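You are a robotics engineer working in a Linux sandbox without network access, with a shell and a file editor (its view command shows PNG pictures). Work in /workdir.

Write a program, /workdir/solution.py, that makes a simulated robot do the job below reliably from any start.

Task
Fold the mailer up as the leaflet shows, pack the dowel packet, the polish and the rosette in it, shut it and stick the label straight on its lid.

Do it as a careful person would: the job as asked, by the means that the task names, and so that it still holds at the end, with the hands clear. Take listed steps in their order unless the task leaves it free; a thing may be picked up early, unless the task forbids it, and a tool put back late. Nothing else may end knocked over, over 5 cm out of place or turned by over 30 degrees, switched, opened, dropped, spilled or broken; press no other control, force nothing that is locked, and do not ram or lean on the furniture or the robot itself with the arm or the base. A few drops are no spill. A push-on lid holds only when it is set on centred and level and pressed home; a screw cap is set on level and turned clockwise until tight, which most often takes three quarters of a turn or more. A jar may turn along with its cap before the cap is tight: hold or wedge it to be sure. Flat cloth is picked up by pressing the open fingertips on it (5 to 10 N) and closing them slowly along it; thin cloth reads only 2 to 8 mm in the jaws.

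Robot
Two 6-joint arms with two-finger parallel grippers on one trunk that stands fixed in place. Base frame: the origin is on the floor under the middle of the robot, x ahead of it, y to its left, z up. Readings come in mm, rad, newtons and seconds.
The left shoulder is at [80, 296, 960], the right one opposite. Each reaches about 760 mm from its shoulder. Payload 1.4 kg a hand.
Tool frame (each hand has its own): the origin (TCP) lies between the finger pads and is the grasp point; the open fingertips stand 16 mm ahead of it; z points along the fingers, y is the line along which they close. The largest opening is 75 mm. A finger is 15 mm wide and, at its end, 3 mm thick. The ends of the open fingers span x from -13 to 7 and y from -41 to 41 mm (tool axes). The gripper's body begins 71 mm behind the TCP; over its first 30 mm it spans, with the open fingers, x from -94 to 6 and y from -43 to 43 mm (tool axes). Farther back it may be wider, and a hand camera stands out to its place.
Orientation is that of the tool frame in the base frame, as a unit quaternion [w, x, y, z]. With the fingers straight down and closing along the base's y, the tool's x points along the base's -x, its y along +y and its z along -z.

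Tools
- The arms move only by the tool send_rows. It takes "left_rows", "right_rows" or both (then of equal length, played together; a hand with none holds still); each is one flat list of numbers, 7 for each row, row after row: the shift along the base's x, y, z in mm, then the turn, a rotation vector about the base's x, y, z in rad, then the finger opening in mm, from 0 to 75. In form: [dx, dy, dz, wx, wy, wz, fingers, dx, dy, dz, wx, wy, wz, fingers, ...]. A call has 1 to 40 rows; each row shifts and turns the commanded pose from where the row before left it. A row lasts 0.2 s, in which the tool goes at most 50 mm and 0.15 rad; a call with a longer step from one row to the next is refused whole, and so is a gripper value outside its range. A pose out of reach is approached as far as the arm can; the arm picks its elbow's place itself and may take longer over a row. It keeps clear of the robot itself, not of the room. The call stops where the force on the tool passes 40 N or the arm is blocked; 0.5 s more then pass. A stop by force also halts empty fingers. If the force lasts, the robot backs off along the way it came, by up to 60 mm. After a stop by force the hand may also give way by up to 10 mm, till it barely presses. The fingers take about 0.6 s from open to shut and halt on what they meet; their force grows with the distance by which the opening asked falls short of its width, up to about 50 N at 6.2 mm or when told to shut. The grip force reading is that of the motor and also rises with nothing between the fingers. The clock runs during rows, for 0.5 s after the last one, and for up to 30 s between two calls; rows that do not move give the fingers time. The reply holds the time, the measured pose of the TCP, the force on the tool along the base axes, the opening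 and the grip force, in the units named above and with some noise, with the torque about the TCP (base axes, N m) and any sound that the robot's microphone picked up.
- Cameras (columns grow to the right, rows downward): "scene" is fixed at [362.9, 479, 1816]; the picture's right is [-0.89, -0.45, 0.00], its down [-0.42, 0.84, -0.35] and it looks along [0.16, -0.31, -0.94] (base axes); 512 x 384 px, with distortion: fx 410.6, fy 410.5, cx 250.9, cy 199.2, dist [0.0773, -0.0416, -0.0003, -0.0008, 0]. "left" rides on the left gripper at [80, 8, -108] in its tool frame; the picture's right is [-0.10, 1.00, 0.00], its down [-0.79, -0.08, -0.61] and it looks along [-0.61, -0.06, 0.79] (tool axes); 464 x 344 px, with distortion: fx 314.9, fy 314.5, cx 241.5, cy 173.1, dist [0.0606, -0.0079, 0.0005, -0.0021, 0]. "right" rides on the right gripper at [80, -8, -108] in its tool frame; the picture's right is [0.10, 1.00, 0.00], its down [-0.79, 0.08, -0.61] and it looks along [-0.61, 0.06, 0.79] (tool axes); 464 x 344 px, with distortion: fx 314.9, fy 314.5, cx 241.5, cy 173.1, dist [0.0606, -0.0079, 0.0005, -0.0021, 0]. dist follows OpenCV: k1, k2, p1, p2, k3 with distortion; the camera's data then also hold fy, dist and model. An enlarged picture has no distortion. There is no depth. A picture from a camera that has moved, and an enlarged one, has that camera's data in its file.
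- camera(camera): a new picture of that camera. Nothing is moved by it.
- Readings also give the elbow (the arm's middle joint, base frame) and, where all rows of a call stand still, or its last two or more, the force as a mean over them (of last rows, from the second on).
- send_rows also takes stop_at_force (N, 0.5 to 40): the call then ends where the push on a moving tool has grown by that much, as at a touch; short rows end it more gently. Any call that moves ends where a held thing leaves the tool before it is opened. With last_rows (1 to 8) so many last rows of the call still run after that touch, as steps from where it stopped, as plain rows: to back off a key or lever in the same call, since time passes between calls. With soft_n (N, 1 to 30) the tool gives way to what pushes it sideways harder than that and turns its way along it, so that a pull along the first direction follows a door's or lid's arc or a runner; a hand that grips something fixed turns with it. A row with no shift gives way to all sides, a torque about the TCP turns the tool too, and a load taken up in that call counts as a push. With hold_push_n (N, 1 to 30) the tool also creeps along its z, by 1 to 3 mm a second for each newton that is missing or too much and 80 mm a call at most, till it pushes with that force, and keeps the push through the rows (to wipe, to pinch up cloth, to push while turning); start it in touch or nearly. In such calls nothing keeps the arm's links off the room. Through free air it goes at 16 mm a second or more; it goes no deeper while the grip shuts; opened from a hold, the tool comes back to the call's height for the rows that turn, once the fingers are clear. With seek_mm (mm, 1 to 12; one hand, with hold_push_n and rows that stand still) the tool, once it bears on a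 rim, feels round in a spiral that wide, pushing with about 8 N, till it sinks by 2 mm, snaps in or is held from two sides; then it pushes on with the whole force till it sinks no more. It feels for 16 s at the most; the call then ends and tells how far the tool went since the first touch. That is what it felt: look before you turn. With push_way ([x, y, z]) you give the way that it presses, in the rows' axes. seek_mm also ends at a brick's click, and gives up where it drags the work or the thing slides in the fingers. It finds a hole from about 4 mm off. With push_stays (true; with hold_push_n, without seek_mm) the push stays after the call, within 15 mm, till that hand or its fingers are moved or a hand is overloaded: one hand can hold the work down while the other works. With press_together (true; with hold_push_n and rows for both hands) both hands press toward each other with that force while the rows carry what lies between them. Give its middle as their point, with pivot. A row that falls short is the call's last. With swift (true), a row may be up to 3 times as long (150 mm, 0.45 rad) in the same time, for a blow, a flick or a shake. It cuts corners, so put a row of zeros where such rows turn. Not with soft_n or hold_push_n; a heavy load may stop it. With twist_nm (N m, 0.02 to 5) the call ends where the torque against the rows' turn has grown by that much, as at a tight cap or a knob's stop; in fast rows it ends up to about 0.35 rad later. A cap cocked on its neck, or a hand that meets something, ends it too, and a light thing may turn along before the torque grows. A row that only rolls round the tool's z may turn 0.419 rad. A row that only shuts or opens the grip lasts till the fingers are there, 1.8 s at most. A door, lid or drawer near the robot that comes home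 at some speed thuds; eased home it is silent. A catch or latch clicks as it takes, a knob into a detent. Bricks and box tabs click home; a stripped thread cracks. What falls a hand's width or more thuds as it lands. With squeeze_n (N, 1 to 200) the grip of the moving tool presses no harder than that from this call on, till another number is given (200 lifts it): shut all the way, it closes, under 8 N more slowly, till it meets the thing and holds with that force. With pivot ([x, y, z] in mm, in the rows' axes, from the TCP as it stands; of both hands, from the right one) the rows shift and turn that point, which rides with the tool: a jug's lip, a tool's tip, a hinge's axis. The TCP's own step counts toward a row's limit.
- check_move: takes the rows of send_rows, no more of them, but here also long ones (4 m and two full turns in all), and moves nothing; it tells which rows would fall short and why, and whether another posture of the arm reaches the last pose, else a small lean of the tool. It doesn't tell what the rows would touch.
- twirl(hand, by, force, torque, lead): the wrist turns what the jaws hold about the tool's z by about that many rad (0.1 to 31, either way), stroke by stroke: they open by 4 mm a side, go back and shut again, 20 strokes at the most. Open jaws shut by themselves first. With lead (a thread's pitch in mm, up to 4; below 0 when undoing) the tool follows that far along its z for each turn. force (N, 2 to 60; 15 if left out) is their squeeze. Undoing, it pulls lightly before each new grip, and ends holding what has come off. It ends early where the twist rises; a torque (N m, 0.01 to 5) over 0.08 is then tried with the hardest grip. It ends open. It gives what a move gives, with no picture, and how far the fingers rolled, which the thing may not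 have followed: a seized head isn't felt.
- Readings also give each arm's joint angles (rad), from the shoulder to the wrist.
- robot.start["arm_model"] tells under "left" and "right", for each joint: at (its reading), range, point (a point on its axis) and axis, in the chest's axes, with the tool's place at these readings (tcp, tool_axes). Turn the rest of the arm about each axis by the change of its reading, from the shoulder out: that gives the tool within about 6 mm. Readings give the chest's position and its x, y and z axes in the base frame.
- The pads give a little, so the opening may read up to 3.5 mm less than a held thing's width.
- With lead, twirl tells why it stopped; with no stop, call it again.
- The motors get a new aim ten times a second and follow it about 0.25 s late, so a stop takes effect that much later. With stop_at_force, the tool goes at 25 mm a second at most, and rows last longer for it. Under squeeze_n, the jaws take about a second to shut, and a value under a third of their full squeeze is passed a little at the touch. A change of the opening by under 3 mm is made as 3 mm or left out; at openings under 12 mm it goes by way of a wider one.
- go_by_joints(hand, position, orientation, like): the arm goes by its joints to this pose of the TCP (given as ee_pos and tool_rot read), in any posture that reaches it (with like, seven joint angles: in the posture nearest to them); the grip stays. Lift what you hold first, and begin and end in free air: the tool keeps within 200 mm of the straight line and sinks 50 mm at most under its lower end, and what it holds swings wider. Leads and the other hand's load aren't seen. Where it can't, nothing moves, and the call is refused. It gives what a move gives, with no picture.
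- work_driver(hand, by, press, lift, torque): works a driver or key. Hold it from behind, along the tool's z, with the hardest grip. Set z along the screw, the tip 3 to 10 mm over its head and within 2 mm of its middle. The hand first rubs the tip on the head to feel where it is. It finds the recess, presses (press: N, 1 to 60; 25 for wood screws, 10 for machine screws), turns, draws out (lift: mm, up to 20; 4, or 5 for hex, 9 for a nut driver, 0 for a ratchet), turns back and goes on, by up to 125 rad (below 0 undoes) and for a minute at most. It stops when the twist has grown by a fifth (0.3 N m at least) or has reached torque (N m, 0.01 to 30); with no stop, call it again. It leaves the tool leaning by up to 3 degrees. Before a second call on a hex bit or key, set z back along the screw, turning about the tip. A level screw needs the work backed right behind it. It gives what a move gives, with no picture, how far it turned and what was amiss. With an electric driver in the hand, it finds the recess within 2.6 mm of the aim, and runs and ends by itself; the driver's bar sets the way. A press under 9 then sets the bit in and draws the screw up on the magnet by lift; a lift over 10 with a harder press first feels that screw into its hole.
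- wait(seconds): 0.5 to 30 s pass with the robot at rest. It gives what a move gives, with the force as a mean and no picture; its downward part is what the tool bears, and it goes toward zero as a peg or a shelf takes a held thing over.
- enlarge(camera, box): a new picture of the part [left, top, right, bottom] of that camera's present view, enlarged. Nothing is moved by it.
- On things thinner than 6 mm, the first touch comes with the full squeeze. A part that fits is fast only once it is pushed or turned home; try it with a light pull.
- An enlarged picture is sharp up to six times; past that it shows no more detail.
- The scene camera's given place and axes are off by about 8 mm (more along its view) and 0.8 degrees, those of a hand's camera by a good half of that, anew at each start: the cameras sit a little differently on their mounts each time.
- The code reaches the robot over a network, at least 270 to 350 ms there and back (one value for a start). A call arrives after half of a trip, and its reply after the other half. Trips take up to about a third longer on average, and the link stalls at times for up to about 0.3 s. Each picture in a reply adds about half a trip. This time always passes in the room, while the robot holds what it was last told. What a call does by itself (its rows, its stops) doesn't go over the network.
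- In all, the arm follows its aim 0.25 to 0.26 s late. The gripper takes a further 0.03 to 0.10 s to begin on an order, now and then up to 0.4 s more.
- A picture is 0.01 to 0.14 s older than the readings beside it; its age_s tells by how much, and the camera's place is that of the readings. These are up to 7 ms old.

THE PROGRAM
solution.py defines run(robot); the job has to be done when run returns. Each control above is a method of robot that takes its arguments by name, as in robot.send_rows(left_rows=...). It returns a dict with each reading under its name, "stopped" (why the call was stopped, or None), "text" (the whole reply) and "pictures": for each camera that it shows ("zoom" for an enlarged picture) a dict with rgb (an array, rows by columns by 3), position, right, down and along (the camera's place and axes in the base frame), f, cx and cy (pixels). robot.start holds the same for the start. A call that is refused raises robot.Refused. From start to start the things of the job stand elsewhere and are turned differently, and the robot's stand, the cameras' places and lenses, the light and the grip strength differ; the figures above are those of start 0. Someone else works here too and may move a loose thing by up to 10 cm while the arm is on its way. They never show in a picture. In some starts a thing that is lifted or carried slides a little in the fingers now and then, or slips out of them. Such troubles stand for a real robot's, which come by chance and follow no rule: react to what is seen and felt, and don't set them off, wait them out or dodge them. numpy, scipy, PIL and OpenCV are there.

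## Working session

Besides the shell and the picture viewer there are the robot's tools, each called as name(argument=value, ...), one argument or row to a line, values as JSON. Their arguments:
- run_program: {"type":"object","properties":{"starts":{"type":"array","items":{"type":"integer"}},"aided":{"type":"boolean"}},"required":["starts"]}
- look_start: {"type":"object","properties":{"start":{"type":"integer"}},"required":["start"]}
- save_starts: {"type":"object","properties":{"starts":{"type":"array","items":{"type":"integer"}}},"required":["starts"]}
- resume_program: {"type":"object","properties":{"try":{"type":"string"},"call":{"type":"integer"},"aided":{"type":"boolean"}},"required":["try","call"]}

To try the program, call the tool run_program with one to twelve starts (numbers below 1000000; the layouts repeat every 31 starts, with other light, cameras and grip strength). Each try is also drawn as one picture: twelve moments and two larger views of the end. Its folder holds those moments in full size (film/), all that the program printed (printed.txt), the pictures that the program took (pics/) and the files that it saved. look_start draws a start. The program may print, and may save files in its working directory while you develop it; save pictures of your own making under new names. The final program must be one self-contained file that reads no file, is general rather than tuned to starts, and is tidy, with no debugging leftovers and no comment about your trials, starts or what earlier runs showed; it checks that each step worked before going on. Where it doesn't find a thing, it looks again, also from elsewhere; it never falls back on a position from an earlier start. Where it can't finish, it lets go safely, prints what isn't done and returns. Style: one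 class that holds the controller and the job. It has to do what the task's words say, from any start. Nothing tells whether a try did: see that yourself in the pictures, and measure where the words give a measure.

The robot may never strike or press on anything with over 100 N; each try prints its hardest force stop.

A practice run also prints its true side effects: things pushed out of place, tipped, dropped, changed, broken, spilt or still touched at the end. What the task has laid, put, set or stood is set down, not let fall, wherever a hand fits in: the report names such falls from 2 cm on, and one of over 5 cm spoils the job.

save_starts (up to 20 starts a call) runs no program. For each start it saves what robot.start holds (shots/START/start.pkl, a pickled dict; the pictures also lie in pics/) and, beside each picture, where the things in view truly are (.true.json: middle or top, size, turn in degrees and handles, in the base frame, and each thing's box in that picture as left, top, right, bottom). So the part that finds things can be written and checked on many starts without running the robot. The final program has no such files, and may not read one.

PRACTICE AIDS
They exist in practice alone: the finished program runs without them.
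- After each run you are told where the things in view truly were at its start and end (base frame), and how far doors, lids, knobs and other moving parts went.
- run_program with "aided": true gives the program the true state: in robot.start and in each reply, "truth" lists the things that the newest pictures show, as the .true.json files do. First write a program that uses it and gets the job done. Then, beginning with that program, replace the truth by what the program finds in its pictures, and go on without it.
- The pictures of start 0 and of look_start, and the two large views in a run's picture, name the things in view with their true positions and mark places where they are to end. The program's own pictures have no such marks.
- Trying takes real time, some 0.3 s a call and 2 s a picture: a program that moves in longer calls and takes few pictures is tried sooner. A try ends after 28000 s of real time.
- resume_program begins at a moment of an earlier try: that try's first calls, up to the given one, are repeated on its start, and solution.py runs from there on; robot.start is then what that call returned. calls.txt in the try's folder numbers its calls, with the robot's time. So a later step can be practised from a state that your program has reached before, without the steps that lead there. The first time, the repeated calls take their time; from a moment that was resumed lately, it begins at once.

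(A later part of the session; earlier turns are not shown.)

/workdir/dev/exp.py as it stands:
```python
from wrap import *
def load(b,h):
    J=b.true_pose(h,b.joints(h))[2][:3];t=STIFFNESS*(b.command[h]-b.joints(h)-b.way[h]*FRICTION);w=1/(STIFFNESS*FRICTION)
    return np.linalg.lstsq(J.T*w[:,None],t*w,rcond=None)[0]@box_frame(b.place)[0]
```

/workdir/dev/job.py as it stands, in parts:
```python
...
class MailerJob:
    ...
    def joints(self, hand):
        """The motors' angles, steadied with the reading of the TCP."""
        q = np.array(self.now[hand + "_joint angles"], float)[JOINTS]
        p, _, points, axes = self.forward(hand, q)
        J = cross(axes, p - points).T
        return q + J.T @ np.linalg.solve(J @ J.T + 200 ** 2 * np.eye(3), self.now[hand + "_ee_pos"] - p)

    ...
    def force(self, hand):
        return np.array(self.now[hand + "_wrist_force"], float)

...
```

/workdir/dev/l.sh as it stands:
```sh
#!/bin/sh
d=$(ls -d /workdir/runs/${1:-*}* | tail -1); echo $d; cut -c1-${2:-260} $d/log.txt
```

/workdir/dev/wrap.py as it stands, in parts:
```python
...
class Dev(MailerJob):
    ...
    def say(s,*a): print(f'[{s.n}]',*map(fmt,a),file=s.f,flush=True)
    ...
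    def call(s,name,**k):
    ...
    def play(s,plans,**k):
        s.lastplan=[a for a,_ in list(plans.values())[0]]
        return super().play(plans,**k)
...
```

```bash
cd /workdir; sh dev/l.sh | grep -v '^\[[0-9]*\] \[' 
```

```text
/workdir/runs/040_start20
[158] r 9 dq -10.21 21.12 -3.62 -3.50 -13.63 -16.90 | lag -0.57  0.42  0.00  0.06 -0.87 -1.27 | e -0.12 -0.51  0.36  1.50 -0.33 -0.90 | lo -0.45 -2.04 -0.36 hi  0.34  0.93  1.53 [2.8, 6.0, -3.7]
[159] r 8 dq -0.05  1.40  6.39 -6.01 -0.37 -0.40 | lag -0.61  0.91  0.71 -0.94 -0.51 -0.90 | e -0.16 -0.02 -0.82  0.51  0.05 -0.59 | lo -0.45 -2.04 -0.36 hi  0.34  0.93  1.53 [-2.7, -1.4, -3.4]
[160] r 4 dq -0.06 -0.17  0.25  0.11  0.02 -0.63 | lag -0.66  1.08 -1.53  0.86 -0.52 -0.86 | e -0.10  0.16 -1.17  0.52  0.03  0.04 | lo -0.56 -2.04 -0.36 hi  0.34  0.91  0.71 [-2.4, -2.8, -3.2]
[161] r 4 dq -0.05  0.13 -2.43  1.39  0.00 -0.06 | lag -0.61  1.11 -0.26 -0.02 -0.53 -0.80 | e -0.05  0.02  1.27 -0.88  0.02  0.10 | lo -0.56 -2.04 -1.53 hi  0.34  1.08  0.71 [1.2, 3.1, 5.2]
[162] r 4 dq  0.04  0.53  1.37 -1.10  0.00 -0.00 | lag -0.60  0.58  0.71 -0.83 -0.53 -0.80 | e -0.09 -0.51 -0.00  0.11  0.02  0.10 | lo -0.56 -2.04 -0.36 hi  0.34  1.11  0.71 [-1.2, -0.9, -4.0]
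[163] r 4 dq -0.03 -0.10  0.34 -0.17 -0.01  0.01 | lag -0.61  0.68  0.62 -1.27 -0.52 -0.80 | e -0.05  0.06 -0.09 -0.44  0.03  0.10 | lo -0.56 -2.04 -0.36 hi  0.34  0.58  0.71 [-1.4, -1.7, 0.5]
[164] r 4 dq -0.03 -0.01 -0.08 -0.94  0.07 -0.00 | lag -0.53  0.74 -0.47 -0.77 -0.59 -0.80 | e -0.02  0.07 -0.11  0.50 -0.04  0.11 | lo -0.56 -2.04 -0.36 hi  0.34  0.68  0.62 [1.0, 1.6, -0.3]
[165] r 4 dq -0.02 -0.00 -0.52  0.33 -0.16 -0.12 | lag -0.51  0.81 -0.05  0.62 -0.43 -0.68 | e  0.01  0.07  0.42  0.28  0.12  0.23 | lo -0.56 -2.04 -0.47 hi  0.34  0.74  0.62 [1.7, 3.5, 1.7]
[166] r 4 dq -0.02  0.13 -0.12  0.95  0.18 -0.00 | lag -0.49  0.75  1.26 -0.05  0.98 -0.68 | e  0.02 -0.06  0.64 -0.67  0.15  0.23 | lo -0.56 -2.04 -0.36 hi  0.34  0.81  0.62 [0.1, 0.5, 2.2]
[167] r 4 dq  0.31  0.55  0.01 -0.66 -0.18  0.12 | lag -0.20  1.81  2.58 -2.52 -0.75 -0.01 | e -0.29 -0.41  0.71 -0.40  0.33  0.11 | lo -0.56 -2.04 -0.36 hi  0.34  0.75  1.26 [-2.4, 2.3, -0.5]
[167] touch r tipM [-2.4, -104.7, -0.5] err [-2.4, 2.3, -0.5] rerr 0.5 F [-0.2, -1.5, 7.5] g 0.0
[168] r 5 dq  0.14  1.12 -2.52  1.98 -0.01  0.29 | lag  0.84  1.46 -0.05 -3.10 -1.22  0.71 | e  0.25 -0.01  0.21 -0.86  0.32  0.28 | lo -0.56 -2.04 -0.36 hi  0.34  0.75  1.26 [-0.3, -2.9, 1.3]
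[168] in r tipM [-0.3, -104.9, 0.8] err [-0.3, -2.9, 1.3] rerr 0.7 F [-1.0, -5.1, 3.2] g 0.0
[169] r 11 dq  0.09 -0.84  1.20 -0.37 -0.64  0.18 | lag -0.21 -0.73  1.38 -2.53  0.21 -0.21 | e  0.10  0.37 -0.29 -0.91  0.96  0.05 | lo -0.56 -2.04 -0.36 hi  0.34  0.75  1.26 [-4.0, -2.6, 2.3]
[169] spread r tipM [-4.0, -105.6, 1.8] err [-4.0, -2.6, 2.3] rerr 1.3 F [-0.5, -1.4, 0.7] g 13.6
[170] r 8 dq -2.07 -8.24 11.81 -3.60  1.21 -1.60 | lag -0.40 -2.91  1.78 -1.24  0.74 -0.82 | e  0.16 -0.87  0.52 -0.47 -0.14 -0.13 | lo -0.56 -2.04 -0.36 hi  0.34  0.75  1.26 [0.3, -2.7, -4.1]
[171] r 4 dq  0.66 -0.01  0.25 -0.60 -0.16 -0.17 | lag  0.25 -2.91  1.79 -1.11 -0.61 -0.64 | e -0.09 -0.87  0.26  0.13 -0.18  0.04 | lo -0.40 -2.04 -0.36 hi  0.34  0.75  1.53 [-0.4, -0.7, -5.4]
[172] r 4 dq -0.39 -0.10  0.19  0.41 -0.12  0.00 | lag -0.51 -2.81  1.60  0.18 -0.67 -0.65 | e -0.11 -0.77  0.07 -0.16 -0.06  0.03 | lo -0.40 -2.04 -0.36 hi  0.25  0.75  1.53 [-1.8, -2.2, -5.1]
[173] r 4 dq -0.01 -0.02 -0.02 -0.29  0.01 -0.00 | lag -0.60 -2.79  1.62 -1.09 -0.68 -0.64 | e -0.09 -0.75  0.09  0.01 -0.07  0.04 | lo -0.51 -2.04 -0.36 hi  0.25  0.75  1.53 [-1.3, -1.5, -5.1]
[174] r 4 dq -0.08 -0.38 -1.22  1.57 -0.13  0.00 | lag -0.58 -3.10  0.28  0.16 -0.55 -0.65 | e -0.03 -1.06  0.64 -0.18  0.06  0.02 | lo -0.56 -2.04 -0.36 hi  0.25  0.75  1.53 [-0.5, -0.4, -5.4]
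[175] r 5 dq  0.02  0.00  1.03 -1.21 -0.06  0.00 | lag -0.58  0.55  1.80 -1.45 -0.49 -0.65 | e -0.03 -0.20  0.27 -0.35  0.12  0.03 | lo -0.56 -2.04 -0.36 hi  0.25  0.75  1.53 [-0.8, -0.3, -0.3]
[176] r 4 dq  0.02  0.21  1.01 -1.48  0.32 -0.01 | lag -0.58  1.07  1.29 -1.20  0.75 -0.64 | e -0.03  0.32 -0.24 -0.10  0.00  0.06 | lo -0.56 -2.04 -0.36 hi  0.25  0.75  1.53 [-0.6, -0.5, 1.6]
[177] r 5 dq -0.06 -0.14 -0.84  1.10  0.16  0.00 | lag -0.50 -2.48 -0.35  0.49  0.59 -0.64 | e  0.01 -0.44  0.01  0.15 -0.15  0.04 | lo -0.56 -2.04 -0.36 hi  0.25  0.75  1.53 [0.1, -1.0, -3.2]
[178] r 5 dq -0.91  0.56 -1.95  0.80 -0.58 -0.28 | lag -0.47  1.06 -0.58  0.71 -0.43 -0.88 | e  0.09  0.31 -0.22  0.37  0.28 -0.50 | lo -0.56 -2.04 -0.36 hi  0.25  0.75  1.53 [0.1, 1.3, 1.1]
[179] r 5 dq  1.39 -0.35  2.38 -1.08  0.48  0.28 | lag  0.17 -2.69  1.20 -0.79  0.73  0.66 | e -0.08 -0.65 -0.33  0.30 -0.05  0.22 | lo -0.56 -2.04 -0.36 hi  0.25  0.75  1.53 [-1.5, -2.2, -6.0]
[180] r 3 dq  0.81 -1.18  1.99 -0.84 -0.00  0.80 | lag  0.20 -2.59  1.26 -0.91  0.74  0.70 | e -0.05 -0.55 -0.27  0.18 -0.09  0.25 | lo -0.56 -2.04 -0.36 hi  0.25  0.75  1.53 [-1.1, -2.3, -4.9]
[181] r 5 dq -1.11  0.01 -1.59  0.53  0.12 -0.29 | lag -0.73  1.43 -1.18  1.08  0.61 -0.84 | e -0.17  0.68 -0.82  0.74 -0.16 -0.47 | lo -0.56 -2.04 -0.36 hi  0.25  0.75  1.53 [-0.6, 1.1, 1.6]
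[182] r 4 dq  0.76  2.39 -4.71  2.40 -0.60  0.06 | lag  0.19  0.98 -0.24  0.51 -0.46 -0.71 | e -0.05  0.23  0.12  0.17  0.20 -0.06 | lo -0.56 -2.04 -0.36 hi  0.25  0.75  1.53 [0.1, 2.5, 1.9]
[183] r 5 dq -0.97 -0.94  3.31 -1.15  0.31 -0.29 | lag -0.52 -2.97  2.21 -1.73  0.85 -0.73 | e  0.04 -0.93  0.68 -0.64  0.13 -0.25 | lo -0.56 -2.04 -0.36 hi  0.25  0.75  1.53 [-1.3, -1.7, -4.0]
[184] r 3 dq -0.37 -2.14  4.09 -2.06  0.16 -0.17 | lag -0.65 -2.64  1.63 -1.36  0.73 -0.97 | e -0.09 -0.60  0.10 -0.27 -0.00 -0.57 | lo -0.56 -2.04 -0.36 hi  0.25  0.75  1.53 [-2.3, -1.9, -3.7]
[185] r 5 dq  0.88  1.22 -3.49  1.37  0.01  0.05 | lag  0.17  0.90 -0.38  0.51  0.71  0.49 | e -0.08  0.15 -0.02  0.17 -0.04  0.05 | lo -0.56 -2.04 -0.36 hi  0.25  0.75  1.53 [0.2, 1.2, 0.9]
[186] r 8 dq -0.59 -1.67 -2.61  4.99  0.10 -0.05 | lag -0.51 -2.77 -0.31  0.45  0.61  0.50 | e  0.05 -0.73  0.05  0.11 -0.14  0.04 | lo -0.56 -2.04 -0.36 hi  0.25  0.75  1.53 [0.1, -1.6, -5.1]
[187] r 8 dq -0.02 -1.32 -4.51  5.92 -0.45 -0.11 | lag -0.49 -3.15  0.42 -0.01 -0.57  0.56 | e  0.00 -1.11  0.78 -0.35  0.11  0.09 | lo -0.56 -2.04 -0.36 hi  0.25  0.75  1.53 [-0.3, -0.0, -5.0]
[188] r 8 dq -0.08 -1.19 -4.88  5.59  0.35 -0.00 | lag -0.53 -2.79  0.01  0.54  0.71  0.45 | e  0.02 -0.75  0.37  0.20 -0.03  0.03 | lo -0.56 -2.04 -0.36 hi  0.25  0.75  1.53 [0.9, 0.8, -4.3]
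[189] r 7 dq -0.04  0.00 -7.63  6.52 -0.04 -0.00 | lag -0.49  0.52  0.14  1.14  0.75  0.45 | e -0.01 -0.23  0.50  0.80  0.01 -0.03 | lo -0.56 -2.04 -0.36 hi  0.25  0.75  1.53 [2.6, 4.5, -0.5]
[190] r 9 dq  0.51 -0.07  8.22 -6.41  0.15  0.12 | lag  0.19 -2.77  1.41 -1.13  0.59  0.32 | e -0.05 -0.69 -0.12 -0.04 -0.14 -0.09 | lo -0.56 -2.04 -0.36 hi  0.25  0.75  1.53 [-0.9, -1.8, -5.3]
[191] r 8 dq  0.09  0.72  5.57 -6.42 -0.45 -0.00 | lag  0.10  0.34  1.14 -0.84 -0.57  0.33 | e -0.08 -0.41 -0.39  0.25  0.10 -0.02 | lo -0.56 -2.04 -0.36 hi  0.25  0.75  1.53 [-1.7, -1.1, -4.6]
[192] r 8 dq  0.02  1.28  3.37 -5.27  0.45  0.06 | lag  0.21  0.75  1.54 -1.04  0.60  0.27 | e -0.03  0.00  0.01  0.05 -0.15 -0.02 | lo -0.56 -2.04 -0.36 hi  0.25  0.75  1.53 [0.3, 0.2, 0.1]
[193] r 8 dq  0.05  2.39  2.39 -4.71 -0.48  0.00 | lag  0.16  0.75  1.70 -1.25 -0.55  0.26 | e -0.02  0.00  0.17 -0.16  0.12  0.04 | lo -0.56 -2.04 -0.36 hi  0.25  0.75  1.53 [-0.3, 0.5, 0.6]
[194]  r tipM [-0.5, -129.6, 25.1] err [-0.5, 0.4, 0.1] rerr 0.2 F [-0.3, -0.1, 0.9] g 0.0
```

```bash
cd /workdir; cat > solution.py <<'EOF'
import sys; sys.path.insert(0,'/workdir/dev')
from exp import *
def run(robot):
    b=Dev(robot,('039',157));D=[]
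    try:
        b.go('right',vec(430,-120,900),DOWN,0);b.go('left',vec(430,250,900),DOWN,0)
        def step(d,n=1,rest=0,tag=''):
            b.play({h:[(b.command[h]+np.radians(d)*(i+1)/n*vec(1,1,-1,1,1,1),0) for i in list(range(n))+[n-1]*rest] for h in SIDES})
            rec(tag)
        def rec(tag):
            D.append((tag,{h:(b.command[h].copy(),b.joints(h),np.array(b.now[h+'_joint angles'])[JOINTS],b.force(h),np.array(b.now[h+'_moment'])) for h in SIDES}))
        rec('0')
        for s,n in((1,26),(-1,40),(1,14)):
            for _ in range(n): step(.3*s,tag='a')
        for d,n in((4,1),(-4,1),(4,2),(-4,2),(4,5),(-4,5),(4,10),(-4,10)):
            step(d*1.5,n*2,tag=f'b{n}')
            for w in(.5,2): b.call('wait',seconds=w);rec('w')
        pickle.dump(D,open('D.pkl','wb'))
    except Exception: b.say(traceback.format_exc())
EOF
```

```text
(no output)
```

resume_program(
  try="039_start20",
  call=157,
  aided=true,
)

```text
start 20: the program ran to its end; ended at 554 s after 106 calls; force stops 0; side effects: none; picture: runs/041_start20/film.png
truly, at the start (base frame, mm): mailer middle [453.0, 93.0, 741.0], turned -108.0 degrees; dowel packet middle [427.0, -198.0, 750.0], turned 113.0 degrees; mailer inside top [456.0, 92.0, 743.0], turned -108.0 degrees; polish middle [323.0, -365.0, 749.0], turned -75.0 degrees; rosette middle [418.0, -281.0, 749.0], turned 3.0 degrees; label middle [587.0, -159.0, 815.0], turned -59.0 degrees; mailer right front ear middle [346.0, 10.0, 741.0], turned to -0.0 degrees (shut 90.0, open 0.0); mailer front wall middle [378.0, 117.0, 741.0], turned to 0.0 degrees (shut 90.0, open 0.0); mailer right outer wall middle [416.0, -21.0, 741.0], turned to -0.0 degrees (shut 90.0, open 0.0); mailer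 right wall top middle [407.0, -49.0, 741.0], turned to -0.0 degrees (shut 90.0, open 0.0); mailer right inner wall middle [398.0, -77.0, 741.0], turned to 0.0 degrees (shut 90.0, open 0.0); mailer left front ear middle [413.0, 224.0, 741.0], turned to -0.0 degrees (shut 90.0, open 0.0); mailer right back ear middle [492.0, -37.0, 741.0], turned to 0.0 degrees (shut 90.0, open 0.0); mailer back wall middle [527.0, 70.0, 741.0], turned to -0.0 degrees (shut 90.0, open 0.0); mailer left outer wall middle [489.0, 208.0, 741.0], turned to -0.0 degrees (shut 90.0, open 0.0); label feeder middle [624.0, -137.0, 777.0], turned -59.0 degrees
truly, at the end (base frame, mm): mailer middle [474.0, 80.0, 742.0], turned -20.0 degrees; dowel packet middle [427.0, -198.0, 750.0], turned 113.0 degrees; mailer inside top [475.0, 84.0, 743.0], turned -20.0 degrees; polish middle [323.0, -365.0, 749.0], turned -75.0 degrees; rosette middle [418.0, -281.0, 749.0], turned 3.0 degrees; label middle [587.0, -159.0, 815.0], turned -59.0 degrees; mailer left lid wing middle [433.0, 261.0, 747.0], turned to -0.0 degrees (shut 90.0, open 0.0); mailer left back ear middle [395.0, 191.0, 742.0], turned to 0.0 degrees (shut 90.0, open 0.0); mailer lid middle [527.0, 225.0, 747.0], turned to 6.2 degrees (shut 90.0, open 0.0); mailer back wall middle [501.0, 154.0, 742.0], turned to -0.0 degrees (shut 90.0, open 0.0); mailer front wall middle [447.0, 8.0, 742.0], turned to -0.0 degrees (shut 90.0, open 0.0); mailer left outer wall middle [361.0, 122.0, 742.0], turned to -0.0 degrees (shut 90.0, open 0.0); glide packet middle [500.0, 390.0, 750.0], turned -86.0 degrees; mailer left wall top middle [333.0, 132.0, 742.0], turned to 0.0 degrees (shut 90.0, open 0.0); mailer left inner wall middle [306.0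, 143.0, 742.0], turned to 0.0 degrees (shut 90.0, open 0.0); mailer right front ear middle [553.0, -30.0, 742.0], turned to 0.1 degrees (shut 90.0, open 0.0)
truly, parts that move: mailer right front ear turns from 90 (shut) to 0 (open) degrees: -0 at the start, -0 to 0.1 on the way, 0.1 at the end; mailer front wall turns from 90 (shut) to 0 (open) degrees: 0 at the start, 0 to 0 on the way, -0 at the end; mailer right outer wall turns from 90 (shut) to 0 (open) degrees: -0 at the start, -0 to -0 on the way, -0 at the end; mailer right wall top turns from 90 (shut) to 0 (open) degrees: -0 at the start, -0 to -0 on the way, 0 at the end; mailer right inner wall turns from 90 (shut) to 0 (open) degrees: 0 at the start, 0 to 0 on the way, 0 at the end; mailer left front ear turns from 90 (shut) to 0 (open) degrees: -0 at the start, -0 to 0.1 on the way, 0.1 at the end; mailer right back ear turns from 90 (shut) to 0 (open) degrees: 0 at the start, 0 to 0.1 on the way, 0.1 at the end; mailer back wall turns from 90 (shut) to 0 (open) degrees: -0 at the start, -0 to -0 on the way, -0 at the end
```

```bash
cd /workdir; sh dev/l.sh; python3 - <<'EOF'
import pickle,glob,numpy as np
D=pickle.load(open(sorted(glob.glob('/workdir/runs/*/D.pkl'))[-1],'rb'))
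f=lambda a:' '.join(f'{v:5.2f}' for v in np.degrees(a))
for i,(t,d) in enumerate(D):
    if t!='a' or i%2==0 or 8<i<27: print(t.ljust(3),'  |  '.join(f(d[h][0]-d[h][1]) for h in d))
EOF
```

```text
/workdir/runs/041_start20
0    0.10  0.61 -0.32 -0.84 -0.51  0.75  |  -0.27 -1.84  0.48  0.71 -0.54  0.57
a    0.49  1.23 -0.90 -0.23 -0.04  0.67  |   0.05 -1.21 -0.19  1.21 -0.03  0.65
a    0.35  1.37 -1.19  0.35  0.48  0.76  |   0.11 -0.56 -0.94  1.14  0.44  0.45
a    0.49  1.00 -0.65  0.30  0.88  0.78  |   0.27  0.06 -1.30  0.94  1.06  0.81
a    0.43  1.31 -1.02  0.55  0.89  0.75  |   0.29  0.57 -1.41  1.09  1.06  0.73
a    0.51  1.13 -0.98  0.54  0.99  0.64  |   0.25  0.89 -1.30  0.99  0.98  0.74
a    0.35  1.23 -1.05  0.63  0.80  0.78  |   0.31  1.18 -1.54  1.30  1.04  0.76
a    0.56  1.34 -1.19  0.84  0.98  0.85  |   0.19  1.47 -1.54  1.15  0.88  0.55
a    0.64  1.24 -1.08  0.63  1.18  0.86  |   0.32  1.49 -1.61  1.22  1.18  0.55
a    0.70  1.10 -0.91  0.50  1.09  0.99  |   0.21  1.77 -1.92  1.53  1.08  0.85
a    0.52  1.03 -0.78  0.52  0.97  1.06  |   0.29  1.71 -2.01  1.49  0.87  0.64
a    0.75  1.32 -1.07  0.73  1.16  1.19  |   0.37  1.44 -1.62  1.31  1.07  0.65
a    0.45  1.64 -1.37  1.02  0.99  0.69  |   0.14  1.68 -1.76  1.39  0.97  0.83
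a    0.24  1.37 -1.28  0.73  0.91  0.87  |   0.22  1.54 -1.51  1.24  0.96  0.74
a    0.37  1.07 -1.09  0.74  0.78  0.66  |   0.38  1.34 -1.20  1.11  1.04  0.75
a    0.45  1.38 -1.38  0.94  0.99  0.78  |   0.44  1.62 -1.58  1.34  1.15  0.65
a    0.34  1.26 -1.09  0.81  0.89  0.85  |   0.15  1.26 -1.24  1.05  0.85  0.84
a    0.38  1.40 -1.22  0.82  0.81  0.58  |   0.23  1.51 -1.44  1.21  0.74  0.85
a    0.41  0.95 -0.77  0.53  0.98  0.76  |   0.19  1.06 -0.80  0.93  0.97  0.75
a    0.56  1.24 -0.90  0.56  1.08  0.67  |   0.46  1.19 -1.00  0.81  1.28  0.82
a    0.51  1.32 -1.01  0.52  1.00  0.85  |   0.31  1.32 -1.25  1.07  1.17  0.72
a    0.39  1.07 -0.85  0.58  0.97  0.86  |   0.29  1.44 -1.54  1.30  1.12  0.62
a    0.64  1.36 -1.14  0.84  1.18  1.06  |   0.28  1.43 -1.40  1.42  1.03  0.86
a    0.18  0.78 -0.40  0.13  0.57  0.46  |  -0.24  0.76 -0.67  0.63  0.27  0.03
a   -0.22  0.17  0.21 -0.45  0.07 -0.04  |  -0.52  0.15  0.06  0.06 -0.17 -0.45
a   -0.38 -0.42  0.83 -0.64 -0.44 -0.52  |  -0.65 -0.44  0.71 -0.49 -0.75 -1.06
a   -0.57 -0.96  0.82 -0.55 -0.93 -1.12  |  -0.75 -1.02  0.49 -0.61 -0.72 -0.86
a   -0.56 -1.56  1.04 -0.56 -1.12 -1.03  |  -0.70 -1.57  1.06 -0.97 -0.83 -1.16
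a   -0.46 -2.07  1.13 -0.76 -1.03 -0.83  |  -0.81 -2.11  0.49 -0.49 -0.96 -0.96
a   -0.19 -1.90  0.94 -0.62 -0.81 -0.92  |  -0.54 -2.26  0.77 -0.68 -0.51 -0.77
a   -0.30 -1.48  0.41 -0.25 -0.91 -0.60  |  -0.51 -1.87  0.18 -0.30 -0.56 -0.79
a   -0.44 -1.97  0.81 -0.57 -0.96 -0.85  |  -0.62 -2.42  0.69 -0.79 -0.63 -0.76
a   -0.46 -1.72  0.53 -0.64 -0.91 -0.83  |  -0.71 -2.16  0.69 -0.81 -0.63 -0.84
a   -0.49 -1.75  0.70 -0.60 -0.94 -0.91  |  -0.47 -2.31  0.80 -0.79 -0.55 -0.98
a   -0.37 -1.64  0.59 -0.50 -0.89 -0.71  |  -0.80 -2.03  0.56 -0.49 -0.95 -1.07
a   -0.30 -2.15  1.13 -0.74 -0.91 -0.62  |  -0.64 -2.40  1.12 -0.87 -0.73 -0.87
a   -0.47 -1.84  0.83 -0.52 -1.01 -0.82  |  -0.69 -2.02  0.84 -0.72 -0.86 -0.83
a   -0.53 -2.02  1.18 -0.76 -1.10 -0.90  |  -0.60 -2.06  0.71 -0.66 -0.75 -0.76
a   -0.45 -1.25  0.08 -0.18 -1.13 -1.04  |  -0.59 -1.96  0.59 -0.67 -0.56 -0.78
a   -0.51 -1.85  0.73 -0.73 -1.09 -0.90  |  -0.57 -2.13  0.77 -0.91 -0.64 -0.74
a   -0.46 -1.49  0.31 -0.15 -1.00 -1.04  |  -0.60 -2.46  1.18 -0.91 -0.67 -0.77
a   -0.44 -1.52  0.42 -0.32 -1.22 -1.01  |  -0.66 -1.94  0.68 -0.80 -0.53 -0.85
a   -0.43 -1.94  0.95 -0.73 -1.13 -0.92  |  -0.63 -2.33  1.12 -1.18 -0.65 -0.95
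a    0.14 -1.35  0.36 -0.11 -0.51 -0.33  |  -0.21 -1.66  0.32 -0.29 -0.13 -0.34
a    0.43 -0.72 -0.26  0.45 -0.04  0.16  |   0.15 -1.03 -0.44  0.36  0.39  0.14
a    0.56 -0.14 -0.84  0.91  0.56  0.76  |   0.13 -0.45 -1.01  0.88  0.73  0.63
a    0.36  0.46 -1.40  0.86  0.70  0.56  |   0.09  0.17 -1.71  1.43  0.76  0.71
a    0.31  1.02 -1.51  0.95  0.79  0.76  |   0.19  0.77 -1.71  1.20  0.69  0.74
a    0.47  1.28 -1.17  0.67  0.85  0.68  |   0.20  1.16 -1.23  0.89  0.93  0.71
a    0.45  1.04 -0.99  0.48  0.89  0.76  |   0.21  1.23 -0.92  0.81  1.08  0.74
b1   0.22  1.14 -1.30  1.39  1.81  1.48  |  -0.12  1.06 -1.35  1.71  1.65  1.41
w    0.12  1.06 -0.76  0.48  0.89  0.85  |  -0.22  1.08 -1.30  1.12  0.78  0.66
w    0.07  1.05 -0.75  0.50  0.86  0.86  |  -0.22  1.07 -1.21  1.10  0.78  0.66
b1  -0.11 -1.47  0.73 -0.96 -1.84 -1.54  |  -0.54 -2.13  0.79 -1.39 -1.55 -1.84
w   -0.05 -1.25  0.72 -0.46 -1.12 -0.90  |  -0.43 -1.74  0.46 -0.39 -0.52 -1.04
w   -0.06 -1.24  0.70 -0.48 -1.12 -0.90  |  -0.42 -1.70  0.39 -0.38 -0.52 -1.04
b2   0.39  1.47 -1.57  1.27  1.41  1.20  |   0.04  1.06 -1.22  1.38  1.37  0.95
w    0.33  1.12 -0.71  0.34  0.78  0.57  |  -0.01  1.04 -1.04  1.01  0.65  0.55
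w    0.32  1.12 -0.69  0.35  0.79  0.56  |  -0.02  1.04 -1.02  1.03  0.65  0.55
b2  -0.28 -1.65  1.11 -0.87 -1.44 -1.31  |  -0.60 -2.06  1.39 -1.20 -1.15 -1.38
w   -0.26 -1.68  1.00 -0.67 -1.05 -1.02  |  -0.61 -2.04  1.21 -0.87 -0.86 -1.04
w   -0.24 -1.64  0.92 -0.66 -1.05 -1.02  |  -0.58 -2.03  1.20 -0.89 -0.76 -1.04
b5   0.43  1.23 -1.17  0.75  1.05  1.09  |   0.09  1.18 -1.08  1.08  0.95  0.66
w    0.45  1.21 -1.11  0.60  0.99  0.97  |   0.10  1.18 -1.08  0.91  0.77  0.44
w    0.43  1.18 -1.06  0.58  0.99  0.97  |   0.07  1.17 -1.03  0.91  0.78  0.43
b5  -0.49 -1.65  0.70 -0.70 -1.33 -0.90  |  -0.80 -2.33  1.45 -1.09 -0.94 -1.04
w   -0.44 -1.62  0.63 -0.56 -1.12 -0.84  |  -0.69 -2.30  1.42 -1.09 -0.53 -0.98
w   -0.42 -1.59  0.61 -0.57 -1.13 -0.84  |  -0.63 -2.24  1.37 -1.10 -0.51 -0.98
b10  0.51  1.08 -0.90  0.55  1.18  1.08  |   0.32  1.36 -1.23  0.97  1.06  0.84
w    0.46  1.09 -0.89  0.44  0.87  0.69  |   0.27  1.17 -1.02  0.80  0.85  0.72
w    0.45  1.05 -0.80  0.44  0.87  0.69  |   0.22  1.14 -0.93  0.80  0.82  0.72
b10 -0.37 -1.60  0.64 -0.45 -1.04 -0.62  |  -0.55 -2.07  0.78 -0.77 -0.66 -0.98
w   -0.36 -1.58  0.60 -0.35 -0.94 -0.62  |  -0.52 -2.06  0.78 -0.67 -0.53 -0.87
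w   -0.28 -1.53  0.53 -0.34 -0.81 -0.51  |  -0.50 -2.01  0.70 -0.65 -0.53 -0.87
```

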